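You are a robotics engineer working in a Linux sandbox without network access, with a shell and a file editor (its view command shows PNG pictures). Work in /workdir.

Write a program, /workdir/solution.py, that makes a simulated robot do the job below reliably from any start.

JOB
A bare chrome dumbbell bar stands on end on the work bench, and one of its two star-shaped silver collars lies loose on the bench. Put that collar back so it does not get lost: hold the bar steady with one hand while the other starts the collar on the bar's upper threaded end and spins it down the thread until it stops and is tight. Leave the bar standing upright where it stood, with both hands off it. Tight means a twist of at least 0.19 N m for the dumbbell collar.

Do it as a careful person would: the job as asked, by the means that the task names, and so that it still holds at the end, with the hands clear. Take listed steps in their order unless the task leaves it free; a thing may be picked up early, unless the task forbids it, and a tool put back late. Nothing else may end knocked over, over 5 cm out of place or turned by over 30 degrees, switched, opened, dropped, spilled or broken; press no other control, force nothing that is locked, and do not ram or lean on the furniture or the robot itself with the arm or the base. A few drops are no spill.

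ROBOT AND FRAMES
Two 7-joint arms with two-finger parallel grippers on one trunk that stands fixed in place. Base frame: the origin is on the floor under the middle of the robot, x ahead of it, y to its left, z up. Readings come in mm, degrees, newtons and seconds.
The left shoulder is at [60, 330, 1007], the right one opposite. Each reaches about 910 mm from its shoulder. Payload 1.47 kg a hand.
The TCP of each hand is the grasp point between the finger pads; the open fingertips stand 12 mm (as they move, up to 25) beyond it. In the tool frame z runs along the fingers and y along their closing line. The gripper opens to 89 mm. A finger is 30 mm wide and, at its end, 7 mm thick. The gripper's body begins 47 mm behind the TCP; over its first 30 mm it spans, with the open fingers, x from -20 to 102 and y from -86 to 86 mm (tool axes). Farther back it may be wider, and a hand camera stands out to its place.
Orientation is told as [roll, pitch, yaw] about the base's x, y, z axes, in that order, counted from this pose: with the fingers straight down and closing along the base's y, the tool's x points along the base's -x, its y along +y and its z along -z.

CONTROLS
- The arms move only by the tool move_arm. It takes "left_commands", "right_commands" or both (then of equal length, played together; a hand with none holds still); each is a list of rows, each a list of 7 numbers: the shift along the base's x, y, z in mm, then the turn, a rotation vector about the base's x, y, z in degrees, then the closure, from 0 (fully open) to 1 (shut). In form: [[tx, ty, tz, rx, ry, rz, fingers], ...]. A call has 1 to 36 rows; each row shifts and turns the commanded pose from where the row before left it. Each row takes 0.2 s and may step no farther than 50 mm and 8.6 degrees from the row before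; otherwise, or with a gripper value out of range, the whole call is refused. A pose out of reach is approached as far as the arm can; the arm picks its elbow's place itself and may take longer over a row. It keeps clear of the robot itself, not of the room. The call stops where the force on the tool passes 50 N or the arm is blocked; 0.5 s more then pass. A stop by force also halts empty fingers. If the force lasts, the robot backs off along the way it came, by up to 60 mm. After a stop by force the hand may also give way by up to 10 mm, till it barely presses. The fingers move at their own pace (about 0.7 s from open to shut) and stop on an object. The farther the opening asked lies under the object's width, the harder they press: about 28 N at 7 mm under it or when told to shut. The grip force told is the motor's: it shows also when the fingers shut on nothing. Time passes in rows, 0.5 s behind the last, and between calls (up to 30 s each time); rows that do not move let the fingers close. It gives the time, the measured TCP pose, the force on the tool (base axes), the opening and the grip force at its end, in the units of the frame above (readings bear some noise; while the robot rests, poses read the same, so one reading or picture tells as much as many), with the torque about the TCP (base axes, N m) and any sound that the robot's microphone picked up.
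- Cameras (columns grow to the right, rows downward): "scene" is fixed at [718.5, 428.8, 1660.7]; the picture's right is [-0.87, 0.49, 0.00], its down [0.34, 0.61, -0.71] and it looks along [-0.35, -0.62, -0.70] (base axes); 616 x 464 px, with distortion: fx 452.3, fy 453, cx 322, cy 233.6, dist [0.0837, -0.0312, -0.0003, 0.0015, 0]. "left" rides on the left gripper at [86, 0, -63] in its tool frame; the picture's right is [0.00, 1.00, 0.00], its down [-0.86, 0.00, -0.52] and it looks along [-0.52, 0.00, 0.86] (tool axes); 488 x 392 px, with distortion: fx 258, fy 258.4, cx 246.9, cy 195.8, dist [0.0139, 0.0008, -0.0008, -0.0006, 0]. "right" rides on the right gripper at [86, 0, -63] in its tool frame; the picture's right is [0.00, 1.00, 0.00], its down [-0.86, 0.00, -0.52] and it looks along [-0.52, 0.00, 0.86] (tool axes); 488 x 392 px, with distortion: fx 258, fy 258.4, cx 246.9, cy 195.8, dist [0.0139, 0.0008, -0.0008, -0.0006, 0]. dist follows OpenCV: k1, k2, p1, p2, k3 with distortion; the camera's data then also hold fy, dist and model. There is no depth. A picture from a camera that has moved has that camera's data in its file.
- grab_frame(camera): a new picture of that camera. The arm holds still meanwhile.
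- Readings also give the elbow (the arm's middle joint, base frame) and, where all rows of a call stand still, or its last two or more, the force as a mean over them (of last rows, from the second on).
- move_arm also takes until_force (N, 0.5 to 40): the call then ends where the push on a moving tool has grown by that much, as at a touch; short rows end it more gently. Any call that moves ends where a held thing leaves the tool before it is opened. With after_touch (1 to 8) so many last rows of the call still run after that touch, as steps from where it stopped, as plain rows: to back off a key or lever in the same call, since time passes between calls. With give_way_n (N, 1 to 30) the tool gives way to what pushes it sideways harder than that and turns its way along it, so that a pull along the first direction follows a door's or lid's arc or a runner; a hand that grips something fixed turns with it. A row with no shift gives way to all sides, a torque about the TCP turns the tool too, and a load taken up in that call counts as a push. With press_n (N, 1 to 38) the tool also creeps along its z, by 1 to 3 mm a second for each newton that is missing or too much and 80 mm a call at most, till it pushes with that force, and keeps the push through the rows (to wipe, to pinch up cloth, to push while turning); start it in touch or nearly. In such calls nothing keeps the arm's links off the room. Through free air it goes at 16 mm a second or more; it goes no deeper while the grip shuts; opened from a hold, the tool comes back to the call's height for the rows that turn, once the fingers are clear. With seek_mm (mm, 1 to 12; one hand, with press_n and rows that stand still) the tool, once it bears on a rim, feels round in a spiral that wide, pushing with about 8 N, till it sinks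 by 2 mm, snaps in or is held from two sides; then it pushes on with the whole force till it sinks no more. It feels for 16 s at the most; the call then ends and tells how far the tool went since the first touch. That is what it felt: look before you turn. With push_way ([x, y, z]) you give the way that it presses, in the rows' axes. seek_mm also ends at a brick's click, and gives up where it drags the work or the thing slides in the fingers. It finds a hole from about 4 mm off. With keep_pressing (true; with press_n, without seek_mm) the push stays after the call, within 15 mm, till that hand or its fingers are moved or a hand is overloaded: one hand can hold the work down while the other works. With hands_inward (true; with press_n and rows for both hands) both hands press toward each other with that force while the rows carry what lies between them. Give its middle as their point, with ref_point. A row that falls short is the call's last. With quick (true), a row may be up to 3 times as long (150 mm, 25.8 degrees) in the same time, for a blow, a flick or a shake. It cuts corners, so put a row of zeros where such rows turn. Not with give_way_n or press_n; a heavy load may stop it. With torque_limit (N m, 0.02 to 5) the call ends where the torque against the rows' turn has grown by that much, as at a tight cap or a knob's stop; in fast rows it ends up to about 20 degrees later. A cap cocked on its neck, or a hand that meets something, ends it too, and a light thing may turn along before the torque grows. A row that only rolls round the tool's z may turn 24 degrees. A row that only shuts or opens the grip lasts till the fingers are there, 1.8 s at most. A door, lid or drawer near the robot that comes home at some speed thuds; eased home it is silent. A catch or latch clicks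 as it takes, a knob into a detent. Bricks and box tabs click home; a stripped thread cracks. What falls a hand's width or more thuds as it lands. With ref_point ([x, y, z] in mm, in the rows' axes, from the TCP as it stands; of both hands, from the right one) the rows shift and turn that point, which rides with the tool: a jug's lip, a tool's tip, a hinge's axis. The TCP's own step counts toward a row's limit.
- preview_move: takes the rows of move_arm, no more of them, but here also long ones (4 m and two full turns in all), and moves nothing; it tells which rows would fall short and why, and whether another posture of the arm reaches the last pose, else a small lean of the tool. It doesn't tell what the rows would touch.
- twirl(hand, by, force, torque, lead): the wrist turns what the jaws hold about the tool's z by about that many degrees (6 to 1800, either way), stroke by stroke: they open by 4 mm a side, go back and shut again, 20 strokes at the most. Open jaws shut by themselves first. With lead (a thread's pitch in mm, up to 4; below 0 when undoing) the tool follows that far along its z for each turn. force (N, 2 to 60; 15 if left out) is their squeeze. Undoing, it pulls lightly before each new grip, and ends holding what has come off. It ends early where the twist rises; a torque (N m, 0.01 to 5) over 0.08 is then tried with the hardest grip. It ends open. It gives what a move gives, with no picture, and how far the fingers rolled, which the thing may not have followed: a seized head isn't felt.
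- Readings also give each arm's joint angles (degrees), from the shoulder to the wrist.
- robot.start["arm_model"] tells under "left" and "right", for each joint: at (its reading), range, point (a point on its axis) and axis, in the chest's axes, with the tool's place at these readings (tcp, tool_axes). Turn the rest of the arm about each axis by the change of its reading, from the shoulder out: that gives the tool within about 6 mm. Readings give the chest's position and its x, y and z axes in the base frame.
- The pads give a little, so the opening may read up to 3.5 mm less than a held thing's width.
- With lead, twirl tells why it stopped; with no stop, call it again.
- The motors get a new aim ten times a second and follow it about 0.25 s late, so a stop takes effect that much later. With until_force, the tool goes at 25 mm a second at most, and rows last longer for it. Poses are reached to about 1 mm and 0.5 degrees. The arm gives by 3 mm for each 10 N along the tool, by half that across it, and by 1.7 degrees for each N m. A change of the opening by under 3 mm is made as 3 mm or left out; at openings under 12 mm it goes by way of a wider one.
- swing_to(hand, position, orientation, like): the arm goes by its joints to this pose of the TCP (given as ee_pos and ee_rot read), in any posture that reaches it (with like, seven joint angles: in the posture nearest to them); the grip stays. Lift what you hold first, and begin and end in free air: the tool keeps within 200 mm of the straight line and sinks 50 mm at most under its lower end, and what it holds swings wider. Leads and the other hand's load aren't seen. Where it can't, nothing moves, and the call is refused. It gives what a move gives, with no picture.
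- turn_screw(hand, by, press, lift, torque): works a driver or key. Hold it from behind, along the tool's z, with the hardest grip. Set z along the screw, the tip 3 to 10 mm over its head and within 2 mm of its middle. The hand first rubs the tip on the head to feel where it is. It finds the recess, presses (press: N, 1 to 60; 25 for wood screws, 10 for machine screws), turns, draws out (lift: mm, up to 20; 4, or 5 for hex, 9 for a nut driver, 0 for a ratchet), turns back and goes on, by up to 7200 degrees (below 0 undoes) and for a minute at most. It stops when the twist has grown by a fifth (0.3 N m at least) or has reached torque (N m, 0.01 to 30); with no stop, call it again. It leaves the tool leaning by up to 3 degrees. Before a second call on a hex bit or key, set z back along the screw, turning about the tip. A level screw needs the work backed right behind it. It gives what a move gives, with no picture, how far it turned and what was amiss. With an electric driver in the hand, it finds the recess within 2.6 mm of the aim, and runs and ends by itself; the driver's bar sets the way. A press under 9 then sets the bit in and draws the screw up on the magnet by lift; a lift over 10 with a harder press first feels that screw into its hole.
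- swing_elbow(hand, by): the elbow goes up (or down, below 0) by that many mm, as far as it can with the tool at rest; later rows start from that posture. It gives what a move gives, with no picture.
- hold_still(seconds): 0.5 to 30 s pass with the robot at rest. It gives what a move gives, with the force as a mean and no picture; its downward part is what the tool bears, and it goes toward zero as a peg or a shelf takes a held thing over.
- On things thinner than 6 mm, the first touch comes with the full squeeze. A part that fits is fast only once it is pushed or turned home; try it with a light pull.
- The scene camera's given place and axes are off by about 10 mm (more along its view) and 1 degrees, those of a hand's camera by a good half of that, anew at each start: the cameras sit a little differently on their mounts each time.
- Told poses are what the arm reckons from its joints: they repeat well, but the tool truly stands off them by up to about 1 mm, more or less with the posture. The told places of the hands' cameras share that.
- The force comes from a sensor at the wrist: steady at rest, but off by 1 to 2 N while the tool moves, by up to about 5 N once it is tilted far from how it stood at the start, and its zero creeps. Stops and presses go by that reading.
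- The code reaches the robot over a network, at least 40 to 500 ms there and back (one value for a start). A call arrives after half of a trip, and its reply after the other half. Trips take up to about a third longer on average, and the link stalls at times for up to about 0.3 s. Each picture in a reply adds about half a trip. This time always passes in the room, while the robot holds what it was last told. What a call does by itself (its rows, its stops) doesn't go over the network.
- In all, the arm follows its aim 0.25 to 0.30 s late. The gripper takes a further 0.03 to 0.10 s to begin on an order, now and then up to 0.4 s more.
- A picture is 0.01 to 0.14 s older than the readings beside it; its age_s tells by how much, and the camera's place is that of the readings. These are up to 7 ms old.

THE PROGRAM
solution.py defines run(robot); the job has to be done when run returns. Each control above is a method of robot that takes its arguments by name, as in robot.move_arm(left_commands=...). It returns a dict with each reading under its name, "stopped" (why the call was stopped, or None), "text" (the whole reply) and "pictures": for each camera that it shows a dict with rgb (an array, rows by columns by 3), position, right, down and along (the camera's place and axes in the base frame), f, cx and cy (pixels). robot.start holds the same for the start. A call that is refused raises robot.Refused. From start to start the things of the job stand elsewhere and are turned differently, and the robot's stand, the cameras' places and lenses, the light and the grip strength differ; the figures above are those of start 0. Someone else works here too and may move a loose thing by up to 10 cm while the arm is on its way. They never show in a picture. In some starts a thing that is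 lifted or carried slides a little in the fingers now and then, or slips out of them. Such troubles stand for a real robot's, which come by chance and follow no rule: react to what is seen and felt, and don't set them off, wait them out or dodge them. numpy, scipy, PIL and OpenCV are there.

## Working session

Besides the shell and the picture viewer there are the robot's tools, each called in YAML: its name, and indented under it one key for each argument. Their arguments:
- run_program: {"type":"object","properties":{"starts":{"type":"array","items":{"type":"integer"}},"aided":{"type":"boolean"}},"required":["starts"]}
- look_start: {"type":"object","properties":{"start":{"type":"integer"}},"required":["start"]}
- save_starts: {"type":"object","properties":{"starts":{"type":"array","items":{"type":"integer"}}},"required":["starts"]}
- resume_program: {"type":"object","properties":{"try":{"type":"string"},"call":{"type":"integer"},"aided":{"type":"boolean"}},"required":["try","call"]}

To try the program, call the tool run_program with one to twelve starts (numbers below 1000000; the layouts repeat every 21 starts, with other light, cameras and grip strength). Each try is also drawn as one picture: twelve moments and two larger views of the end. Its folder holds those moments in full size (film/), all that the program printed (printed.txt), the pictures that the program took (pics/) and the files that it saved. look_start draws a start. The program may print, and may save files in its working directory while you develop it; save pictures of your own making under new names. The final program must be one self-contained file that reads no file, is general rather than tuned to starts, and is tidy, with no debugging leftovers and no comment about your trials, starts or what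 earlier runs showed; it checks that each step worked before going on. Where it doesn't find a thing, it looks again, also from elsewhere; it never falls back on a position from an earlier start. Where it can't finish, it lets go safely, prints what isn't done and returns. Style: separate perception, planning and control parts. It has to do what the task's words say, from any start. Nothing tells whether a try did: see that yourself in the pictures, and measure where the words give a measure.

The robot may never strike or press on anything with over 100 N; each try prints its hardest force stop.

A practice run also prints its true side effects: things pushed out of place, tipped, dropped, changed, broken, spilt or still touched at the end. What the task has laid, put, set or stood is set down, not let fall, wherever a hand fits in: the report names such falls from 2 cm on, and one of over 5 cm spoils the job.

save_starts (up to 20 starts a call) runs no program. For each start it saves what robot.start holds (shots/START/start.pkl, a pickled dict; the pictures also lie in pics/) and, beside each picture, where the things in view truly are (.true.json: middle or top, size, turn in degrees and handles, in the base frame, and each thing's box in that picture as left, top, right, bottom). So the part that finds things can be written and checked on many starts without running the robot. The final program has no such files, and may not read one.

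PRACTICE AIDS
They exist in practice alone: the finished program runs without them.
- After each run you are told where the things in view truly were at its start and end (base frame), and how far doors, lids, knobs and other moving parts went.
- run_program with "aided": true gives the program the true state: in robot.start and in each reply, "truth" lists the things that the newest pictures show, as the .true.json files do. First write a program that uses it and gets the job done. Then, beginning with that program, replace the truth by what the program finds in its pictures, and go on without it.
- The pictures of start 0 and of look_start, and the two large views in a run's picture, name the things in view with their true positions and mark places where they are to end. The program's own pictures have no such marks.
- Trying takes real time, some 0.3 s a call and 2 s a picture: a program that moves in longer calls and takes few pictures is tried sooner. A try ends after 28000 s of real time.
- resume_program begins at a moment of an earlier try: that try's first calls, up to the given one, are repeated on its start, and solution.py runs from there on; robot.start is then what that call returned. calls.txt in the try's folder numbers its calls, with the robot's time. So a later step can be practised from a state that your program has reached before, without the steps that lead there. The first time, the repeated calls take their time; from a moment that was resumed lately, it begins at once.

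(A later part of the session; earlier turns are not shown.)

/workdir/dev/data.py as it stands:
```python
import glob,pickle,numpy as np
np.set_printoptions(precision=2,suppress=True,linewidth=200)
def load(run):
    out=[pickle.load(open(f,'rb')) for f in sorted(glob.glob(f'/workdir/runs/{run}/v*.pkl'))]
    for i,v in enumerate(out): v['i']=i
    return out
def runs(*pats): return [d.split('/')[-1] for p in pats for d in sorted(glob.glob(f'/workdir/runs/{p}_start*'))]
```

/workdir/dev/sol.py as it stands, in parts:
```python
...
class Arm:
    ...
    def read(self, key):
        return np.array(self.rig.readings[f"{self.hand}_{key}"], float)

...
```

View /workdir/runs/030_start13/film.png

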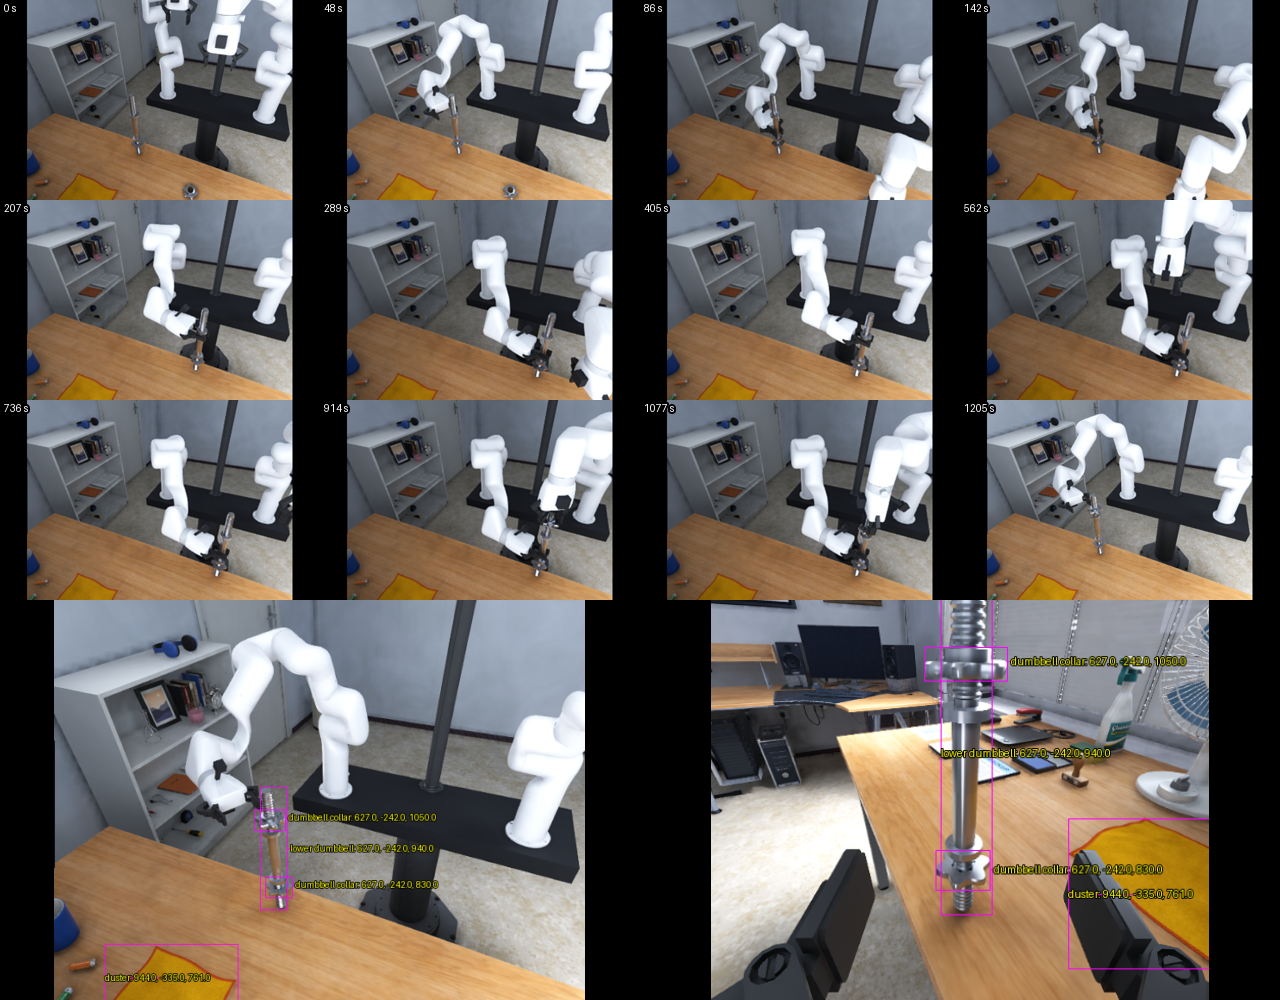

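```bash
cd /workdir/dev; cat > mv.py <<'E'
import sys,re,numpy as np
from data import runs
for run in runs(*sys.argv[1:]):
    L=open(f'/workdir/runs/{run}/log.txt').read().split('\n')
    last={};out=[]
    for i,l in enumerate(L):
        if 'truth' not in l: continue
        for n,x,y,z in re.findall(r"\('(\w+)', \[(.*?), (.*?), (.*?)\]",l):
            p=np.array([float(x),float(y),float(z)])
            if n in last and np.linalg.norm(p-last[n])>8:
                ctx=' '.join(L[max(0,i-4):i])
                g=re.findall(r' ([lr]) p=\[(.*?)\].*?gap=([\d.]+)',ctx)
                h='l' if n=='collar' else 'r'
                near=[1 for a,b,c in g if a==h and float(c)<70]
                if not near and 'held thing' not in ' '.join(L[max(0,i-25):i]): out.append(f"{n} line{i} {last[n]}->{p}")
            last[n]=p
    print(run,out)
E
python mv.py 019 029 030
```

```text
019_start0 ['collar line542 [ 595.  136. 1050.]->[ 588.   83. 1050.]', 'collar line545 [ 588.   83. 1050.]->[ 580.   31. 1050.]', 'collar line548 [ 580.   31. 1050.]->[ 574.  -22. 1050.]', 'collar line551 [ 574.  -22. 1050.]->[ 567.  -74. 1050.]', 'collar line554 [ 567.  -74. 1050.]->[ 560. -126. 1050.]', 'collar line557 [ 560. -126. 1050.]->[ 553. -179. 1050.]', 'collar line560 [ 553. -179. 1050.]->[ 545. -231. 1050.]', 'collar line563 [ 545. -231. 1050.]->[ 538. -283. 1050.]']
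019_start19 ['collar line520 [ 599.  144. 1050.]->[ 577.  105. 1050.]', 'collar line523 [ 577.  105. 1050.]->[ 554.   65. 1050.]']
019_start2 []
019_start3 ['collar line550 [ 601.  150. 1050.]->[ 590.  110. 1050.]', 'collar line553 [ 590.  110. 1050.]->[ 577.   69. 1050.]', 'collar line556 [ 577.   69. 1050.]->[ 565.   29. 1050.]', 'collar line559 [ 565.   29. 1050.]->[ 554.  -12. 1050.]']
019_start6 ['collar line506 [ 599.  133. 1050.]->[ 591.   81. 1050.]', 'collar line509 [ 591.   81. 1050.]->[ 583.   29. 1050.]', 'collar line512 [ 583.   29. 1050.]->[ 575.  -23. 1050.]', 'collar line515 [ 575.  -23. 1050.]->[ 567.  -75. 1050.]', 'collar line518 [ 567.  -75. 1050.]->[ 558. -127. 1050.]', 'collar line521 [ 558. -127. 1050.]->[ 551. -179. 1050.]', 'collar line532 [ 553. -178. 1050.]->[ 551. -166. 1050.]']
019_start9 ['collar line488 [ 598.  147. 1050.]->[ 643.  117. 1050.]', 'collar line491 [ 643.  117. 1050.]->[ 688.   88. 1050.]', 'collar line494 [ 688.   88. 1050.]->[ 733.   58. 1050.]', 'collar line497 [ 733.   58. 1050.]->[ 778.   29. 1050.]', 'collar line500 [ 778.   29. 1050.]->[ 823.   -1. 1050.]', 'collar line503 [ 823.   -1. 1050.]->[ 869.  -31. 1050.]', 'collar line506 [ 869.  -31. 1050.]->[ 913.  -60. 1050.]', 'collar line534 [ 916.  -62. 1050.]->[ 908.  -60. 1050.]']
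029_start1 ['collar line476 [ 599.  147. 1050.]->[ 640.  115. 1050.]', 'collar line479 [ 640.  115. 1050.]->[ 681.   85. 1050.]', 'collar line482 [ 681.   85. 1050.]->[ 721.   53. 1050.]', 'collar line485 [ 721.   53. 1050.]->[ 762.   22. 1050.]', 'collar line488 [ 762.   22. 1050.]->[ 803.  -10. 1050.]', 'collar line491 [ 803.  -10. 1050.]->[ 844.  -42. 1050.]', 'collar line494 [ 844.  -42. 1050.]->[ 885.  -73. 1050.]']
029_start10 []
029_start11 ['collar line396 [ 516.  -22. 1050.]->[ 557.  -41. 1050.]', 'collar line399 [ 557.  -41. 1050.]->[ 599.  -62. 1050.]', 'collar line402 [ 599.  -62. 1050.]->[ 640.  -81. 1050.]', 'collar line405 [ 640.  -81. 1050.]->[ 682. -100. 1050.]', 'collar line408 [ 682. -100. 1050.]->[ 724. -120. 1050.]', 'collar line423 [ 730. -121. 1050.]->[ 720. -116. 1050.]']
029_start12 ['collar line649 [ 625.  208. 1050.]->[ 657.  166. 1050.]', 'collar line652 [ 657.  166. 1050.]->[ 687.  123. 1050.]', 'collar line655 [ 687.  123. 1050.]->[ 719.   79. 1050.]', 'collar line658 [ 719.   79. 1050.]->[ 750.   37. 1050.]', 'collar line661 [ 750.   37. 1050.]->[ 781.   -6. 1050.]', 'collar line664 [ 781.   -6. 1050.]->[ 813.  -49. 1050.]']
029_start2 ['bar line478 [630.  28. 940.]->[600. 147. 940.]', 'bar line571 [599. 147. 940.]->[594. 132. 940.]', 'collar line870 [ 594.  132. 1050.]->[ 615.   89. 1050.]', 'collar line873 [ 615.   89. 1050.]->[ 634.   46. 1050.]', 'collar line876 [ 634.   46. 1050.]->[ 655.    3. 1050.]', 'collar line879 [ 655.    3. 1050.]->[ 675.  -40. 1050.]', 'collar line882 [ 675.  -40. 1050.]->[ 695.  -84. 1050.]', 'collar line885 [ 695.  -84. 1050.]->[ 715. -126. 1050.]']
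029_start4 ['collar line467 [ 599.  143. 1050.]->[ 616.   91. 1050.]', 'collar line470 [ 616.   91. 1050.]->[ 632.   38. 1050.]', 'collar line473 [ 632.   38. 1050.]->[ 649.  -14. 1050.]', 'collar line476 [ 649.  -14. 1050.]->[ 665.  -67. 1050.]', 'collar line479 [ 665.  -67. 1050.]->[ 682. -119. 1050.]', 'collar line482 [ 682. -119. 1050.]->[ 699. -172. 1050.]', 'collar line485 [ 699. -172. 1050.]->[ 715. -224. 1050.]']
029_start7 []
029_start8 ['collar line458 [ 600.  143. 1050.]->[ 637.  104. 1050.]', 'collar line461 [ 637.  104. 1050.]->[ 674.   67. 1050.]', 'collar line464 [ 674.   67. 1050.]->[ 711.   29. 1050.]', 'collar line467 [ 711.   29. 1050.]->[ 747.   -7. 1050.]', 'collar line470 [ 747.   -7. 1050.]->[ 783.  -43. 1050.]', 'collar line489 [ 788.  -43. 1050.]->[ 786.  -33. 1050.]']
030_start10 ['collar line475 [ 596.  133. 1050.]->[ 606.   85. 1050.]', 'collar line478 [ 606.   85. 1050.]->[ 617.   37. 1050.]', 'collar line481 [ 617.   37. 1050.]->[ 627.  -11. 1050.]', 'collar line484 [ 627.  -11. 1050.]->[ 638.  -60. 1050.]', 'collar line487 [ 638.  -60. 1050.]->[ 649. -108. 1050.]', 'collar line490 [ 649. -108. 1050.]->[ 659. -156. 1050.]', 'collar line493 [ 659. -156. 1050.]->[ 669. -204. 1050.]', 'collar line496 [ 669. -204. 1050.]->[ 680. -252. 1050.]', 'collar line499 [ 680. -252. 1050.]->[ 691. -300. 1050.]']
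030_start11 ['collar line454 [ 514.  -12. 1050.]->[ 559.  -30. 1050.]', 'collar line457 [ 559.  -30. 1050.]->[ 603.  -48. 1050.]', 'collar line460 [ 603.  -48. 1050.]->[ 648.  -66. 1050.]', 'collar line463 [ 648.  -66. 1050.]->[ 692.  -84. 1050.]', 'collar line466 [ 692.  -84. 1050.]->[ 736. -102. 1050.]', 'collar line469 [ 736. -102. 1050.]->[ 780. -120. 1050.]', 'collar line472 [ 780. -120. 1050.]->[ 825. -138. 1050.]']
030_start13 ['collar line1023 [ 594.  135. 1050.]->[ 599.   87. 1050.]', 'collar line1026 [ 599.   87. 1050.]->[ 602.   39. 1050.]', 'collar line1029 [ 602.   39. 1050.]->[ 605.   -9. 1050.]', 'collar line1032 [ 605.   -9. 1050.]->[ 610.  -57. 1050.]', 'collar line1035 [ 610.  -57. 1050.]->[ 613. -105. 1050.]', 'collar line1038 [ 613. -105. 1050.]->[ 617. -152. 1050.]', 'collar line1041 [ 617. -152. 1050.]->[ 621. -200. 1050.]', 'collar line1044 [ 621. -200. 1050.]->[ 625. -248. 1050.]']
030_start14 ['collar line466 [ 602.  153. 1050.]->[ 611.  102. 1050.]', 'collar line469 [ 611.  102. 1050.]->[ 620.   52. 1050.]', 'collar line472 [ 620.   52. 1050.]->[ 629.    2. 1050.]', 'collar line475 [ 629.    2. 1050.]->[ 638.  -48. 1050.]', 'collar line478 [ 638.  -48. 1050.]->[ 647.  -99. 1050.]', 'collar line481 [ 647.  -99. 1050.]->[ 656. -149. 1050.]', 'collar line484 [ 656. -149. 1050.]->[ 665. -199. 1050.]', 'collar line497 [ 667. -201. 1050.]->[ 665. -193. 1050.]']
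030_start15 ['collar line427 [ 510.  -22. 1050.]->[ 564.  -26. 1050.]', 'collar line430 [ 564.  -26. 1050.]->[ 617.  -28. 1050.]']
030_start16 ['collar line417 [ 623.  236. 1050.]->[ 636.  188. 1050.]', 'collar line420 [ 636.  188. 1050.]->[ 648.  140. 1050.]', 'collar line423 [ 648.  140. 1050.]->[ 660.   92. 1050.]', 'collar line426 [ 660.   92. 1050.]->[ 672.   45. 1050.]', 'collar line429 [ 672.   45. 1050.]->[ 684.   -3. 1050.]', 'collar line432 [ 684.   -3. 1050.]->[ 696.  -51. 1050.]', 'collar line435 [ 696.  -51. 1050.]->[ 709.  -99. 1050.]']
030_start17 ['collar line499 [ 558.   49. 1050.]->[ 570.   -4. 1050.]', 'collar line502 [ 570.   -4. 1050.]->[ 582.  -57. 1050.]', 'collar line505 [ 582.  -57. 1050.]->[ 593. -110. 1050.]']
030_start18 ['collar line501 [ 608.  176. 1050.]->[ 637.  133. 1050.]', 'collar line504 [ 637.  133. 1050.]->[ 666.   91. 1050.]', 'collar line507 [ 666.   91. 1050.]->[ 695.   48. 1050.]', 'collar line510 [ 695.   48. 1050.]->[ 723.    5. 1050.]', 'collar line513 [ 723.    5. 1050.]->[ 753.  -37. 1050.]', 'collar line516 [ 753.  -37. 1050.]->[ 781.  -80. 1050.]']
030_start20 ['collar line520 [ 602.  154. 1050.]->[ 594.  105. 1050.]', 'collar line523 [ 594.  105. 1050.]->[ 586.   57. 1050.]', 'collar line526 [ 586.   57. 1050.]->[ 578.    9. 1050.]', 'collar line529 [ 578.    9. 1050.]->[ 570.  -39. 1050.]']
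030_start7 ['collar line436 [ 537.   17. 1050.]->[ 587.    4. 1050.]', 'collar line439 [ 587.    4. 1050.]->[ 637.   -9. 1050.]', 'collar line442 [ 637.   -9. 1050.]->[ 687.  -22. 1050.]', 'collar line445 [ 687.  -22. 1050.]->[ 737.  -35. 1050.]', 'collar line448 [ 737.  -35. 1050.]->[ 787.  -49. 1050.]', 'collar line451 [ 787.  -49. 1050.]->[ 837.  -62. 1050.]', 'collar line454 [ 837.  -62. 1050.]->[ 887.  -75. 1050.]']
```

```bash
cd /workdir/dev; cat > mv.py <<'E'
import sys,re,numpy as np
from data import runs
for run in runs(*sys.argv[1:]):
    t=open(f'/workdir/runs/{run}/log.txt').read(); L=t.split('\n')
    k=[i for i,l in enumerate(L) if re.search(r' l p=.*gap=[56]\d',l)]
    k=k[0] if k else len(L)
    seq={}
    for l in L[:k]:
        for n,x,y,z in re.findall(r"\('(\w+)', \[(.*?), (.*?), (.*?)\]",l):
            p=(float(x),float(y))
            s=seq.setdefault(n,[])
            if not s or np.hypot(s[-1][0]-p[0],s[-1][1]-p[1])>6: s.append(p)
    print(run,seq.get('collar'),seq.get('bar',[])[:2], re.findall(r'# star (\[.*?\])',t)[:2])
E
python mv.py 01 02 030; grep -il "moved\|someone" ../runs/*/printed.txt ../runs/*/calls.txt | head
```

```text
030_start10 [(720.0, 100.0)] [(691.0, -298.0)] ['[722.  98.]', '[720. 100.]']
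030_start11 [(620.0, 100.0)] [(824.0, -136.0), (781.0, -120.0)] ['[620.  98.]', '[620. 102.]']
030_start13 [(720.0, 50.0)] [(628.0, -250.0)] ['[718.  50.]', '[718.  50.]']
030_start14 [(670.0, 100.0)] [(666.0, -194.0)] ['[668. 100.]', '[670. 102.]']
030_start15 [(620.0, 100.0)] [(616.0, -28.0), (563.0, -25.0)] ['[618. 100.]', '[618. 102.]']
030_start16 [(720.0, 150.0)] [(710.0, -98.0)] ['[718. 148.]', '[720. 152.]']
030_start17 [(620.0, 50.0)] [(591.0, -111.0)] ['[622.  48.]', '[620.  50.]']
030_start18 [(670.0, 100.0)] [(784.0, -79.0)] ['[668.  96.]', '[670. 100.]']
030_start20 [(670.0, 100.0)] [(570.0, -36.0)] ['[670.  98.]', '[670. 100.]']
030_start7 [(620.0, 150.0)] [(885.0, -76.0), (836.0, -63.0)] ['[620. 148.]', '[620. 150.]']
```

```bash
cd /workdir/dev; cat data.py; python mv.py 009 010 011 012 013 014 015 016 017 018 019 029; ls ../runs | tr '\n' ' '
```

```text
import glob,pickle,numpy as np
np.set_printoptions(precision=2,suppress=True,linewidth=200)
def load(run):
    out=[pickle.load(open(f,'rb')) for f in sorted(glob.glob(f'/workdir/runs/{run}/v*.pkl'))]
    for i,v in enumerate(out): v['i']=i
    return out
def runs(*pats): return [d.split('/')[-1] for p in pats for d in sorted(glob.glob(f'/workdir/runs/{p}_start*'))]
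003_start19 004_start19 005_start19 006_start19 007_start19 008_start19 009_start19 010_start19 011_start19 012_start9 013_start19 014_start0 014_start9 015_start0 015_start9 016_start0 016_start1 017_start2 017_start3 017_start4 017_start5 017_start6 017_start7 018_start5 019_start0 019_start19 019_start2 019_start3 019_start6 019_start9 020_start2 021_start19 022_start19 023_start19 024_start19 025_start19 026_start19 027_start19 028_start19 029_start1 029_start10 029_start11 029_start12 029_start2 029_start4 029_start7 029_start8 030_start10 030_start11 030_start13 030_start14 030_start15 030_start16 030_start17 030_start18 030_start20 030_start7 Traceback (most recent call last):
  File "/workdir/dev/mv.py", line 4, in <module>
    t=open(f'/workdir/runs/{run}/log.txt').read(); L=t.split('\n')
      ~~~~^^^^^^^^^^^^^^^^^^^^^^^^^^^^^^^^
FileNotFoundError: [Errno 2] No such file or directory: '/workdir/runs/009_start19/log.txt'
```

```bash
cd /workdir/dev; python mv.py 016 017 018 019 029; python - <<'E'
import json,glob
for s in range(40):
    out={}
    for f in glob.glob(f'/workdir/shots/{s}/pics/*.true.json'):
        d=json.load(open(f)); d=d if isinstance(d,list) else d.get('things',d)
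        for t in d:
            if t['name']=='lower dumbbell': out['bar']=t['centre'][:2]
            if t['name']=='dumbbell collar' and t['centre'][2]<800: out['collar']=t['centre'][:2]
    print(s,out)
E
```

```text
016_start0 [(670.0, 50.0)] [(540.0, -277.0)] []
016_start1 [(670.0, 150.0)] [(883.0, -73.0)] []
017_start2 [(720.0, 50.0)] [(716.0, -126.0)] []
017_start3 [(670.0, 100.0)] [(555.0, -6.0), (554.0, -21.0)] []
017_start4 [(670.0, 100.0)] [(714.0, -224.0)] []
017_start5 [(720.0, 100.0)] [(610.0, -227.0)] []
017_start6 [(670.0, 100.0)] [(551.0, -168.0)] []
017_start7 [(620.0, 150.0)] [(885.0, -76.0)] []
018_start5 [(720.0, 100.0)] [(610.0, -227.0)] ['[714. 100.]', '[718. 100.]']
019_start0 [(670.0, 50.0)] [(540.0, -277.0)] ['[668.  52.]', '[670.  52.]']
019_start19 [(670.0, 150.0)] [(554.0, 69.0), (553.0, 41.0)] ['[666. 150.]', '[666. 152.]']
019_start2 [(720.0, 50.0)] [(716.0, -126.0)] ['[720.  52.]', '[720.  52.]']
019_start3 [(670.0, 100.0)] [(555.0, -6.0), (559.0, -37.0)] ['[670.  98.]', '[670. 100.]']
019_start6 [(670.0, 100.0)] [(551.0, -168.0)] ['[668. 100.]', '[668. 102.]']
019_start9 [(720.0, 100.0)] [(912.0, -58.0)] ['[718. 100.]', '[720. 100.]']
029_start1 [(670.0, 150.0)] [(883.0, -73.0)] ['[666. 148.]', '[668. 152.]']
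029_start10 [(720.0, 100.0)] [(691.0, -298.0)] ['[722.  96.]', '[720. 100.]']
029_start11 [(620.0, 100.0)] [(824.0, -136.0), (781.0, -120.0)] ['[620.  98.]', '[620. 102.]']
029_start12 [(720.0, 150.0)] [(809.0, -51.0)] ['[720. 148.]', '[720. 150.]']
029_start2 [(720.0, 50.0)] [(716.0, -126.0)] ['[720.  52.]', '[718.  52.]']
029_start4 [(670.0, 100.0)] [(714.0, -224.0)] ['[670. 100.]', '[670. 102.]']
029_start7 [(620.0, 150.0)] [(885.0, -76.0), (837.0, -64.0)] ['[620. 148.]', '[620. 150.]']
029_start8 [(670.0, 100.0)] [(794.0, -25.0)] ['[672. 100.]', '[670. 102.]']
0 {'bar': [540.0, -277.0]}
1 {'bar': [883.0, -73.0]}
2 {'bar': [716.0, -126.0]}
3 {'bar': [555.0, -6.0]}
4 {'bar': [714.0, -224.0]}
5 {'bar': [610.0, -227.0]}
6 {'bar': [551.0, -168.0]}
7 {'bar': [885.0, -76.0]}
8 {'bar': [794.0, -25.0]}
9 {'bar': [912.0, -58.0]}
10 {'bar': [691.0, -298.0]}
11 {'bar': [824.0, -136.0]}
12 {'bar': [809.0, -51.0]}
13 {'bar': [628.0, -250.0]}
14 {'bar': [666.0, -194.0]}
15 {'bar': [616.0, -28.0]}
16 {'bar': [710.0, -98.0]}
17 {'bar': [591.0, -111.0]}
18 {'bar': [784.0, -79.0]}
19 {'bar': [554.0, 69.0]}
20 {'bar': [570.0, -36.0]}
21 {'bar': [540.0, -277.0]}
22 {'bar': [883.0, -73.0]}
23 {'bar': [716.0, -126.0]}
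24 {'bar': [555.0, -6.0]}
25 {'bar': [714.0, -224.0]}
26 {'bar': [610.0, -227.0]}
27 {'bar': [551.0, -168.0]}
28 {'bar': [885.0, -76.0]}
29 {'bar': [794.0, -25.0]}
30 {'bar': [912.0, -58.0]}
31 {'bar': [691.0, -298.0]}
32 {'bar': [824.0, -136.0]}
33 {'bar': [809.0, -51.0]}
34 {'bar': [628.0, -250.0]}
35 {'bar': [666.0, -194.0]}
36 {'bar': [616.0, -28.0]}
37 {'bar': [710.0, -98.0]}
38 {'bar': [591.0, -111.0]}
39 {'bar': [784.0, -79.0]}
```

```bash
cd /workdir/dev; cat ../runs/0{18,19,29,30}_*/log.txt | grep STOPPED | sed -E 's/[0-9.]+/N/g' | sort | uniq -c; awk 'length>120{print FILENAME": "FNR": "length}' sol.py; grep -n DEBUG sol.py; head -30 ../runs/030_start13/calls.txt | cut -c1-200
```

```text
     48     STOPPED stopped in row N (left hand): the force on the tool changed by as much as was asked; the 
      1     STOPPED stopped in row N (left hand): the held thing left the tool; the commanded pose is now the
     27     STOPPED stopped in row N (left hand): the held thing left the tool; the commanded pose is now the 
      2     STOPPED stopped in row N (left hand): the torque grew by the amount asked; the commanded pose is 
     22     STOPPED stopped in row N (left hand): the torque grew by the amount asked; the commanded pose is n
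     54     STOPPED stopped in row N (right hand): the force on the tool changed by as much as was asked; the
      4     STOPPED stopped in row N (right hand): the force on the tool changed by as much as was asked; the 
sol.py: 287: 131
sol.py: 408: 125
sol.py: 473: 122
sol.py: 517: 124
247:    DEBUG("fit", len(outline), spot, round(score, 2))
287:    DEBUG("star", cells[best], round(float(score[best]), 3), round(float(score[norm(cells - cells[best], axis=-1) > 50].max()), 3))
700:            DEBUG("felt", felt)
865:        DEBUG("tip", pairs)
922:            DEBUG("touch", self.arm.pose[0])
929:            DEBUG("pull", pull)
962:            DEBUG("stroke", round(turned), round(angle), free, self.arm.height)
983:            DEBUG("torque", round(most, 2))
1043:            DEBUG("spots", self.collar, holder.bar, work, ready, self.bench.room(work), self.bench.room(ready))
1105:def DEBUG(*a):
1 6.2 s move_arm
2 7.2 s move_arm
3 7.6 s grab_frame
4 10.2 s move_arm
5 10.5 s grab_frame
6 14.5 s move_arm
7 14.9 s grab_frame
8 17.9 s move_arm
9 24.3 s move_arm
10 25.4 s move_arm
11 25.7 s grab_frame
12 28.5 s move_arm
13 28.8 s grab_frame
14 32.8 s move_arm
15 33.1 s grab_frame
16 41.7 s move_arm
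17 43.0 s move_arm
18 45.4 s move_arm
19 45.8 s grab_frame
20 47.9 s move_arm
21 48.3 s grab_frame
22 50.7 s move_arm
23 52.2 s move_arm
24 54.5 s move_arm
25 55.8 s move_arm
26 59.7 s move_arm
27 60.8 s move_arm
28 61.9 s move_arm
29 63.1 s move_arm
30 63.5 s grab_frame
```

```bash
cd /workdir/dev; grep -h -B3 -A6 "held thing" ../runs/030_start13/log.txt | cut -c1-190 | head -90
```

```text
38 move_ 2  t=81.5 l p=[718.8, 49.4, 799.1] F=[-0.7, 0.1, -1.7] T=[-0.02, -0.11, -0.01] gap=60.5 g=25.4 q=[15, 60, 16, 55, -16, 62, 46]
     truth [('bar', [625.0, -248.0, 940.0], -86.0, 1), ('collar', [720.0, 49.0, 784.0], 0.0, 0)]
39 move_ 10  t=84.5 l p=[719.9, 238.2, 802.9] F=[-1.0, 0.3, 0.7] T=[-0.04, -0.05, -0.02] gap=0.0 g=19.5 q=[-5, 48, 18, 78, -14, 53, 32]
    STOPPED stopped in row 9 (left hand): the held thing left the tool; the commanded pose is now the 
     truth [('bar', [625.0, -248.0, 940.0], -86.0, 1), ('collar', [714.0, 200.0, 769.0], -4.0, 0)]
40 hold_ 0 {'seconds': 0.5} t=85.9 l p=[720.1, 237.4, 802.7] F=[-0.45, 0.22, 0.13] T=[-0.03, -0.06, -0.02] gap=0.0 g=19.3 q=[-5, 48, 18, 78, -14, 53, 32]
40 hold_ 0 {'seconds': 0.5} t=85.9 r p=[625.7, -249.0, 915.5] F=[1.88, -0.65, 1.52] T=[-0.14, 0.08, 0.18] gap=23.9 g=24.5 q=[5, 32, -23, 120, 107, 93, -148]
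     truth [('bar', [625.0, -249.0, 940.0], -86.0, 1), ('collar', [714.0, 200.0, 769.0], -4.0, 0)]
41 move_ 1  t=87.6 l p=[720.1, 237.3, 802.3] F=[-0.31, 0.21, 0.24] T=[-0.01, -0.04, -0.01] gap=88.7 g=0.0 q=[-5, 48, 18, 78, -14, 53, 32]
     truth [('bar', [625.0, -248.0, 940.0], -86.0, 1), ('collar', [715.0, 197.0, 769.0], -5.0, 0)]
--
55 move_ 2  t=113.5 l p=[715.3, 196.1, 798.9] F=[-0.6, 0.0, 1.1] T=[-0.1, -0.08, -0.01] gap=57.7 g=19.9 q=[1, 52, 17, 70, -15, 60, 47]
     truth [('bar', [625.0, -249.0, 940.0], -86.0, 1), ('collar', [716.0, 196.0, 769.0], -7.0, 0)]
56 move_ 4  t=114.8 l p=[716.6, 208.6, 802.2] F=[-0.2, 0.0, -0.1] T=[0.01, -0.03, -0.01] gap=0.0 g=20.3 q=[0, 51, 17, 71, -14, 60, 46]
    STOPPED stopped in row 1 (left hand): the held thing left the tool; the commanded pose is now the 
     truth [('bar', [625.0, -248.0, 940.0], -86.0, 1), ('collar', [723.0, 186.0, 769.0], -10.0, 0)]
57 hold_ 0 {'seconds': 0.5} t=116.2 l p=[716.8, 208.3, 803.2] F=[-0.26, 0.05, -0.1] T=[0.0, -0.02, -0.01] gap=0.0 g=20.2 q=[0, 51, 17, 71, -14, 60, 46]
57 hold_ 0 {'seconds': 0.5} t=116.2 r p=[625.8, -248.9, 915.5] F=[1.68, -0.83, 0.91] T=[-0.13, 0.08, 0.11] gap=23.6 g=24.9 q=[5, 32, -23, 120, 107, 93, -148]
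58 move_ 1  t=118.1 l p=[716.9, 208.4, 803.0] F=[-0.42, 0.19, -0.01] T=[-0.04, -0.09, -0.01] gap=88.7 g=0.0 q=[0, 51, 17, 71, -14, 60, 46]
59 move_ 2  t=119.4 l p=[716.3, 208.7, 847.9] F=[-0.4, 0.7, 0.2] T=[-0.09, -0.04, -0.02] gap=88.7 g=0.0 q=[0, 47, 17, 69, -13, 65, 46]
60 move_ 1  t=120.5 l p=[716.3, 209.1, 847.9] F=[-0.5, 0.4, 0.12] T=[-0.05, -0.08, -0.02] gap=88.7 g=0.1 q=[0, 47, 17, 69, -13, 65, 46]
--
151 move_ 1  t=282.5 l p=[718.7, 283.5, 782.8] F=[-0.61, 0.23, 1.2] T=[-0.01, -0.02, -0.03] gap=60.1 g=25.2 q=[17, 51, -20, 74, 18, 57, 120]
     truth [('bar', [597.0, 140.0, 940.0], -68.0, 1), ('collar', [719.0, 284.0, 769.0], -10.0, 0)]
152 move_ 7  t=284.9 l p=[717.8, 283.7, 931.1] F=[-0.5, -0.1, -0.5] T=[0.02, -0.07, -0.02] gap=0.0 g=20.0 q=[17, 43, -22, 63, 15, 76, 123]
    STOPPED stopped in row 6 (left hand): the held thing left the tool; the commanded pose is now the 
     truth [('bar', [597.0, 140.0, 940.0], -68.0, 1), ('collar', [717.0, 284.0, 769.0], -13.0, 0)]
153 hold_ 0 {'seconds': 0.5} t=286.2 l p=[717.8, 283.7, 931.0] F=[-0.34, 0.05, -0.14] T=[0.01, -0.06, -0.02] gap=0.0 g=20.3 q=[17, 43, -22, 63, 15, 76, 123]
153 hold_ 0 {'seconds': 0.5} t=286.2 r p=[598.8, 144.6, 914.4] F=[0.96, -1.18, 0.9] T=[-0.19, 0.1, 0.11] gap=23.6 g=24.7 q=[30, 42, -3, 99, 122, 68, -147]
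     truth [('bar', [598.0, 140.0, 940.0], -68.0, 1), ('collar', [717.0, 284.0, 769.0], -13.0, 0)]
154 hold_ 0 {'seconds': 0.5} t=287.6 l p=[717.8, 283.6, 931.0] F=[-0.33, 0.02, -0.17] T=[0.01, -0.05, -0.02] gap=0.0 g=20.4 q=[17, 43, -22, 63, 15, 76, 123]
154 hold_ 0 {'seconds': 0.5} t=287.6 r p=[598.8, 144.6, 914.4] F=[1.15, -1.03, 0.92] T=[-0.17, 0.08, 0.13] gap=23.6 g=24.2 q=[30, 42, -3, 99, 122, 68, -147]
--
176 move_ 1  t=326.0 l p=[716.8, 282.5, 782.6] F=[-0.27, -0.04, 0.21] T=[0.02, -0.07, -0.01] gap=59.5 g=25.5 q=[20, 52, -23, 74, 21, 58, 119]
     truth [('bar', [598.0, 140.0, 940.0], -68.0, 0), ('collar', [717.0, 283.0, 769.0], -13.0, 0)]
177 move_ 7  t=327.7 l p=[716.6, 283.1, 893.8] F=[0.1, -0.1, -0.5] T=[0.02, 0.02, -0.01] gap=0.0 g=18.0 q=[20, 44, -25, 68, 18, 71, 121]
    STOPPED stopped in row 4 (left hand): the held thing left the tool; the commanded pose is now the 
     truth [('bar', [598.0, 140.0, 940.0], -68.0, 0), ('collar', [717.0, 282.0, 769.0], -16.0, 0)]
178 hold_ 0 {'seconds': 0.5} t=329.0 l p=[716.8, 282.8, 894.0] F=[-0.36, 0.39, -0.37] T=[-0.05, -0.03, -0.02] gap=0.0 g=18.5 q=[20, 44, -25, 68, 18, 71, 121]
178 hold_ 0 {'seconds': 0.5} t=329.0 r p=[598.8, 144.6, 914.4] F=[1.31, -0.54, 1.55] T=[-0.24, 0.11, 0.14] gap=23.6 g=24.7 q=[30, 42, -3, 99, 122, 68, -147]
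179 hold_ 0 {'seconds': 0.5} t=330.4 l p=[716.8, 282.7, 894.1] F=[-0.35, 0.41, -0.36] T=[-0.04, -0.05, -0.02] gap=0.0 g=18.3 q=[20, 44, -25, 68, 18, 71, 121]
179 hold_ 0 {'seconds': 0.5} t=330.4 r p=[598.8, 144.6, 914.4] F=[1.31, -0.57, 1.6] T=[-0.23, 0.12, 0.14] gap=23.6 g=24.6 q=[30, 42, -3, 99, 122, 68, -147]
180 move_ 1  t=332.1 l p=[716.8, 282.7, 894.1] F=[-0.37, 0.39, -0.34] T=[-0.06, -0.06, -0.01] gap=88.3 g=0.1 q=[20, 44, -25, 68, 18, 71, 121]
--
     truth [('bar', [598.0, 140.0, 940.0], -68.0, 0), ('collar', [717.0, 281.0, 769.0], -16.0, 0)]
201 move_ 1  t=369.7 l p=[716.8, 281.1, 782.5] F=[-0.55, 0.29, -0.05] T=[-0.02, -0.07, -0.01] gap=59.5 g=25.1 q=[22, 53, -27, 74, 25, 59, 117]
202 move_ 7  t=371.7 l p=[717.5, 280.8, 911.1] F=[-0.1, -0.1, 0.1] T=[0.01, 0.0, -0.02] gap=0.0 g=19.5 q=[22, 45, -29, 66, 21, 74, 120]
    STOPPED stopped in row 5 (left hand): the held thing left the tool; the commanded pose is now the 
     truth [('bar', [597.0, 140.0, 940.0], -68.0, 0), ('collar', [716.0, 280.0, 769.0], -17.0, 0)]
203 hold_ 0 {'seconds': 0.5} t=373.1 l p=[717.4, 281.2, 910.7] F=[-0.07, 0.14, -0.17] T=[-0.01, -0.01, -0.02] gap=0.0 g=19.8 q=[22, 45, -29, 66, 21, 74, 120]
203 hold_ 0 {'seconds': 0.5} t=373.1 r p=[598.7, 144.6, 914.4] F=[1.16, -0.43, 1.58] T=[-0.24, 0.11, 0.1] gap=23.6 g=24.7 q=[30, 42, -3, 99, 122, 68, -147]
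204 hold_ 0 {'seconds': 0.5} t=374.4 l p=[717.3, 281.2, 910.7] F=[-0.06, 0.16, -0.19] T=[-0.02, -0.02, -0.02] gap=0.0 g=19.5 q=[22, 45, -29, 66, 21, 74, 120]
204 hold_ 0 {'seconds': 0.5} t=374.4 r p=[598.7, 144.6, 914.4] F=[1.16, -0.42, 1.63] T=[-0.26, 0.11, 0.09] gap=23.6 g=25.0 q=[30, 42, -3, 99, 122, 68, -147]
205 move_ 1  t=376.1 l p=[717.4, 281.2, 910.7] F=[-0.05, 0.15, -0.18] T=[-0.03, 0.01, -0.02] gap=88.3 g=0.1 q=[22, 45, -29, 66, 21, 74, 120]
--
262 move_ 1  t=468.5 l p=[715.7, 279.2, 782.7] F=[-0.1, -0.5, -0.8] T=[0.09, 0.0, -0.01] gap=74.1 g=0.1 q=[25, 53, -31, 75, 29, 59, 115]
263 move_ 1  t=470.6 l p=[715.8, 279.2, 782.4] F=[-0.35, -0.21, -0.55] T=[-0.04, 0.01, -0.01] gap=59.5 g=24.8 q=[25, 54, -31, 74, 29, 60, 116]
264 move_ 7  t=473.3 l p=[716.1, 278.9, 989.8] F=[0.4, 0.0, -0.6] T=[0.0, 0.07, -0.01] gap=0.0 g=20.4 q=[21, 45, -33, 54, 23, 87, 121]
    STOPPED stopped in row 7 (left hand): the held thing left the tool; the commanded pose is now the 
     ['heard: thud']
     truth [('bar', [595.0, 136.0, 940.0], -67.0, 0), ('collar', [744.0, 290.0, 790.0], -71.0, 92)]
265 hold_ 0 {'seconds': 0.5} t=474.7 l p=[716.1, 278.9, 990.0] F=[0.17, 0.19, -0.56] T=[-0.01, 0.04, -0.01] gap=0.0 g=20.7 q=[21, 45, -33, 54, 23, 87, 121]
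265 hold_ 0 {'seconds': 0.5} t=474.7 r p=[595.7, 135.1, 914.7] F=[1.61, -0.27, 1.28] T=[-0.19, 0.09, 0.14] gap=23.6 g=25.2 q=[28, 41, -2, 100, 121, 69, -147]
     truth [('bar', [595.0, 136.0, 940.0], -67.0, 0), ('collar', [745.0, 290.0, 790.0], -68.0, 90)]
266 hold_ 0 {'seconds': 0.5} t=476.0 l p=[716.1, 278.9, 990.0] F=[0.16, 0.22, -0.59] T=[-0.04, 0.04, -0.01] gap=0.0 g=20.2 q=[21, 45, -33, 54, 23, 87, 121]
--
353 move_ 1  t=632.6 l p=[701.2, 304.1, 781.8] F=[-0.03, -0.18, -0.31] T=[0.08, -0.03, 0.01] gap=59.5 g=25.1 q=[31, 54, -42, 80, 38, 60, 110]
     truth [('bar', [596.0, 136.0, 940.0], -67.0, 0), ('collar', [701.0, 304.0, 769.0], 138.0, 0)]
354 move_ 7  t=634.1 l p=[701.3, 304.5, 896.2] F=[0.0, -0.2, 0.2] T=[0.06, 0.01, 0.0] gap=14.3 g=3.6 q=[31, 46, -45, 74, 32, 72, 113]
    STOPPED stopped in row 4 (left hand): the held thing left the tool; the commanded pose is now the 
     truth [('bar', [596.0, 136.0, 940.0], -67.0, 0), ('collar', [701.0, 304.0, 769.0], 135.0, 0)]
355 hold_ 0 {'seconds': 0.5} t=635.6 l p=[701.1, 304.2, 895.8] F=[0.33, -0.16, -0.56] T=[0.06, 0.06, 0.0] gap=0.0 g=20.6 q=[31, 46, -45, 74, 32, 72, 113]
355 hold_ 0 {'seconds': 0.5} t=635.6 r p=[595.8, 135.1, 914.6] F=[1.01, 0.1, 0.91] T=[-0.14, 0.14, 0.09] gap=23.6 g=25.2 q=[28, 41, -2, 100, 121, 69, -147]
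356 hold_ 0 {'seconds': 0.5} t=636.9 l p=[701.1, 304.2, 895.9] F=[0.33, -0.15, -0.56] T=[0.03, 0.07, 0.0] gap=0.0 g=20.1 q=[31, 46, -45, 74, 32, 72, 113]
356 hold_ 0 {'seconds': 0.5} t=636.9 r p=[595.8, 135.1, 914.6] F=[1.0, 0.14, 0.85] T=[-0.14, 0.13, 0.12] gap=23.6 g=24.8 q=[28, 41, -2, 100, 121, 69, -147]
357 move_ 1  t=638.6 l p=[701.1, 304.2, 895.9] F=[0.32, -0.13, -0.55] T=[0.05, 0.06, 0.0] gap=88.7 g=0.1 q=[31, 46, -45, 74, 32, 72, 113]
--
378 move_ 1  t=676.0 l p=[701.1, 303.1, 782.3] F=[0.35, -0.12, -0.13] T=[0.02, 0.06, 0.0] gap=59.5 g=24.7 q=[32, 56, -44, 79, 40, 61, 109]
     truth [('bar', [596.0, 136.0, 940.0], -67.0, 0), ('collar', [701.0, 303.0, 769.0], 135.0, 0)]
379 move_ 7  t=678.4 l p=[701.2, 303.1, 990.5] F=[-0.1, -0.6, 0.1] T=[0.13, -0.01, 0.01] gap=0.0 g=18.9 q=[28, 44, -48, 61, 31, 87, 116]
    STOPPED stopped in row 7 (left hand): the held thing left the tool; the commanded pose is now the 
     ['heard: thud']
     truth [('bar', [596.0, 136.0, 940.0], -67.0, 0), ('collar', [702.0, 303.0, 769.0], 136.0, 0)]
380 hold_ 0 {'seconds': 0.5} t=679.8 l p=[701.1, 303.2, 990.3] F=[-0.13, -0.45, -0.29] T=[0.08, -0.02, 0.0] gap=0.0 g=18.9 q=[28, 44, -48, 60, 32, 87, 116]
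380 hold_ 0 {'seconds': 0.5} t=679.8 r p=[595.8, 135.1, 914.6] F=[0.71, 0.01, 0.82] T=[-0.12, 0.13, 0.04] gap=23.6 g=25.1 q=[28, 41, -2, 100, 121, 68, -147]
381 hold_ 0 {'seconds': 0.5} t=681.1 l p=[701.1, 303.2, 990.2] F=[-0.14, -0.41, -0.3] T=[0.08, -0.03, 0.0] gap=0.0 g=19.1 q=[28, 44, -48, 60, 32, 87, 116]
381 hold_ 0 {'seconds': 0.5} t=681.1 r p=[595.8, 135.1, 914.6] F=[0.68, 0.03, 0.78] T=[-0.12, 0.11, 0.05] gap=23.6 g=24.9 q=[28, 41, -2, 100, 121, 68, -147]
--
401 move_ 1  t=717.5 l p=[702.2, 301.4, 782.6] F=[-0.09, -0.38, 0.1] T=[0.1, -0.01, 0.01] gap=59.5 g=24.7 q=[33, 56, -44, 79, 41, 62, 109]
     truth [('bar', [596.0, 136.0, 940.0], -67.0, 0), ('collar', [702.0, 302.0, 769.0], 135.0, 0)]
```

```bash
cd /workdir/dev; cat res.py; cat exp.py | head -60; grep -E "^(38[0-9]|39[0-9]|4[0-4][0-9]) .* l p=" ../runs/030_start13/log.txt | cut -c1-200 | sed -E 's/F=.*gap/gap/' | head -50; grep -l swing_e ../runs/*/log.txt
```

```text
"""rebuild a Job from a saved run, for resume_program"""
import pickle, numpy as np, sol
from data import load
def make_job(rb, run, upto, home, holding=True):
    st=pickle.load(open(f'/workdir/runs/{run}/start.pkl','rb'))
    rb.start=dict(rb.start); rb.start['arm_model']=st['arm_model']; rb.start.setdefault('chest position',st['chest position'])
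    job=sol.Job(rb); D=load(run)[:upto]
    C={'left':job.fitter.arm.camera,'right':job.holder.arm.camera}
    V=[sol.View(d['pic'],C[d['cam']]) for d in D]
    for v in V[:10]: v.camera.learn(v)
    bar=sol.find_bar(V[:6],sol.BENCH_AREA); job.collar=sol.find_star(V[:6],sol.BENCH_AREA,bar)
    job.bench=sol.Bench(V[:6],bar,job.collar); job.home=np.array(home,float); job.holder.at_bar=True; job.holder.arm.closure=1.0
    return job
import sys
sys.path.insert(0,'/workdir/dev')
import sol, numpy as np
from sol import *
from rec import Rec
from res import make_job
def setup(robot,run,upto,home):
    rb=Rec(robot)
    sol.DEBUG=lambda *a: print('#',*a,file=rb.log,flush=True)
    job=make_job(rb,run,upto,home)
    return rb,job
def T(rb):
    c=rb.truth.get('collar',{}); b=rb.truth.get('bar',{})
    return c.get('centre'),c.get('yaw'),c.get('tilt'),'bar',b.get('centre'),b.get('tilt')
380 hold_ 0 {'seconds': 0.5} t=679.8 l p=[701.1, 303.2, 990.3] gap=0.0 g=18.9 q=[28, 44, -48, 60, 32, 87, 116]
381 hold_ 0 {'seconds': 0.5} t=681.1 l p=[701.1, 303.2, 990.2] gap=0.0 g=19.1 q=[28, 44, -48, 60, 32, 87, 116]
382 move_ 1  t=682.8 l p=[701.1, 303.2, 990.2] gap=88.7 g=0.0 q=[28, 44, -48, 60, 32, 87, 116]
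383 move_ 2  t=684.1 l p=[701.3, 302.9, 1035.3] gap=88.7 g=0.0 q=[24, 46, -47, 49, 31, 95, 118]
384 move_ 1  t=685.2 l p=[701.2, 303.0, 1034.9] gap=88.7 g=0.1 q=[23, 46, -46, 49, 32, 95, 118]
385 move_ 1  t=686.3 l p=[701.2, 303.0, 1035.0] gap=88.7 g=0.1 q=[23, 46, -46, 49, 32, 95, 118]
386 move_ 6  t=688.7 l p=[619.2, 307.0, 1180.7] gap=88.7 g=0.0 q=[23, 34, -47, 40, 27, 113, 120]
387 move_ 5  t=690.6 l p=[620.6, 335.7, 1180.4] gap=88.7 g=0.1 q=[18, 33, -41, 40, 23, 112, 81]
389 move_ 7  t=693.6 l p=[619.1, 307.4, 1179.2] gap=88.7 g=0.0 q=[18, 31, -32, 42, 17, 110, 33]
390 move_ 10  t=696.5 l p=[702.6, 305.1, 911.4] gap=88.7 g=0.0 q=[24, 42, -34, 73, 23, 72, 28]
392 move_ 3  t=698.7 l p=[701.7, 301.1, 849.3] gap=88.7 g=0.1 q=[24, 45, -32, 78, 25, 64, 27]
393 move_ 14 {'until_force': 6} t=702.4 l p=[701.3, 302.7, 781.8] gap=88.7 g=0.0 q=[23, 50, -29, 80, 27, 57, 25]
394 move_ 1  t=703.5 l p=[701.9, 301.6, 782.1] gap=88.7 g=0.0 q=[24, 50, -29, 81, 27, 56, 26]
395 move_ 1  t=705.5 l p=[701.9, 301.9, 781.8] gap=59.5 g=24.7 q=[23, 50, -29, 81, 27, 56, 26]
396 move_ 1  t=706.8 l p=[701.9, 301.9, 781.8] gap=72.8 g=0.1 q=[23, 50, -29, 81, 27, 56, 26]
397 move_ 2  t=708.3 l p=[702.2, 302.0, 827.2] gap=72.8 g=0.1 q=[25, 46, -32, 80, 26, 61, 26]
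398 move_ 12  t=711.6 l p=[701.8, 302.8, 827.2] gap=73.2 g=0.1 q=[34, 52, -47, 79, 40, 65, 110]
399 move_ 10 {'until_force': 6} t=714.5 l p=[701.9, 301.6, 781.4] gap=72.8 g=0.1 q=[33, 56, -45, 80, 42, 61, 108]
400 move_ 1  t=715.6 l p=[702.0, 301.4, 782.4] gap=72.8 g=0.1 q=[32, 56, -44, 79, 41, 62, 109]
401 move_ 1  t=717.5 l p=[702.2, 301.4, 782.6] gap=59.5 g=24.7 q=[33, 56, -44, 79, 41, 62, 109]
402 move_ 7  t=720.0 l p=[701.4, 301.4, 990.0] gap=0.0 g=17.8 q=[29, 45, -48, 60, 32, 87, 115]
403 hold_ 0 {'seconds': 0.5} t=721.4 l p=[701.4, 301.7, 989.8] gap=0.0 g=20.2 q=[28, 45, -48, 60, 32, 87, 115]
404 hold_ 0 {'seconds': 0.5} t=722.8 l p=[701.4, 301.7, 989.8] gap=0.0 g=20.4 q=[28, 45, -48, 60, 32, 87, 115]
405 move_ 1  t=724.5 l p=[701.4, 301.7, 989.9] gap=88.3 g=0.1 q=[28, 45, -48, 60, 32, 87, 115]
406 move_ 2  t=725.9 l p=[701.6, 301.4, 1036.1] gap=88.3 g=0.0 q=[24, 46, -47, 49, 32, 96, 117]
407 move_ 1  t=727.0 l p=[701.5, 301.1, 1035.1] gap=88.3 g=0.2 q=[24, 46, -47, 49, 32, 96, 117]
408 move_ 1  t=728.1 l p=[701.5, 301.2, 1035.2] gap=88.3 g=0.1 q=[24, 46, -47, 49, 32, 96, 117]
409 move_ 6  t=730.1 l p=[619.6, 305.6, 1179.3] gap=88.3 g=0.1 q=[23, 34, -48, 40, 27, 113, 119]
410 move_ 5  t=732.1 l p=[619.7, 335.7, 1179.0] gap=88.3 g=0.1 q=[18, 33, -42, 41, 23, 112, 80]
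412 move_ 7  t=735.9 l p=[619.7, 305.9, 1181.9] gap=88.3 g=0.2 q=[17, 32, -33, 38, 18, 112, 33]
413 move_ 10  t=738.9 l p=[701.6, 302.2, 909.0] gap=88.3 g=0.0 q=[25, 42, -34, 73, 23, 72, 28]
415 move_ 2  t=741.6 l p=[703.0, 301.3, 849.8] gap=88.3 g=0.2 q=[25, 45, -32, 78, 25, 64, 27]
416 move_ 14 {'until_force': 6} t=745.3 l p=[703.4, 303.6, 782.3] gap=88.3 g=0.0 q=[24, 50, -30, 80, 27, 57, 25]
417 move_ 1  t=746.6 l p=[703.0, 302.5, 782.8] gap=88.3 g=0.0 q=[23, 50, -30, 80, 28, 57, 25]
418 move_ 1  t=747.7 l p=[702.7, 300.9, 781.6] gap=88.3 g=0.0 q=[24, 51, -30, 80, 27, 57, 25]
419 move_ 1  t=748.8 l p=[703.1, 302.4, 781.9] gap=88.3 g=0.0 q=[24, 50, -30, 80, 27, 56, 25]
420 move_ 1  t=750.8 l p=[703.2, 302.4, 782.0] gap=59.5 g=24.8 q=[24, 50, -30, 80, 27, 56, 25]
421 move_ 1  t=752.0 l p=[703.2, 302.4, 781.9] gap=73.2 g=0.1 q=[24, 50, -30, 80, 27, 56, 25]
422 move_ 2  t=753.5 l p=[702.8, 302.3, 827.5] gap=73.2 g=0.0 q=[25, 47, -33, 79, 27, 61, 26]
423 move_ 12  t=756.8 l p=[702.6, 302.9, 827.6] gap=73.2 g=0.1 q=[34, 53, -48, 78, 40, 66, 110]
424 move_ 10 {'until_force': 6} t=759.7 l p=[704.2, 301.7, 781.2] gap=73.2 g=0.1 q=[32, 56, -45, 78, 42, 62, 108]
425 move_ 1  t=760.8 l p=[702.6, 302.4, 781.8] gap=73.2 g=0.1 q=[33, 56, -45, 79, 42, 62, 108]
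426 move_ 1  t=762.8 l p=[702.8, 302.6, 782.1] gap=59.5 g=24.8 q=[33, 56, -45, 79, 42, 62, 108]
427 move_ 7  t=765.1 l p=[702.4, 302.7, 989.1] gap=59.5 g=24.9 q=[30, 46, -51, 60, 34, 88, 115]
428 move_ 8  t=767.6 l p=[610.0, 223.4, 1160.4] gap=59.5 g=24.7 q=[40, 31, -53, 52, 25, 106, 118]
429 move_ 3  t=769.1 l p=[595.0, 135.0, 1161.0] gap=59.5 g=24.4 q=[42, 34, -48, 44, 26, 110, 119]
430 move_ 1  t=770.1 l p=[594.2, 135.7, 1159.8] gap=59.5 g=25.0 q=[44, 33, -48, 47, 25, 108, 119]
431 hold_ 0 {'seconds': 0.5} t=771.5 l p=[594.2, 135.7, 1159.7] gap=59.5 g=24.6 q=[44, 33, -48, 47, 25, 108, 119]
432 move_ 26 {'until_force': 4} t=776.4 l p=[594.6, 135.9, 1141.2] gap=59.5 g=24.4 q=[48, 31, -49, 55, 23, 103, 118]
433 move_ 12  t=779.7 l p=[593.8, 135.8, 1139.5] gap=59.5 g=24.3 q=[40, 26, -32, 57, 14, 100, 27]
```

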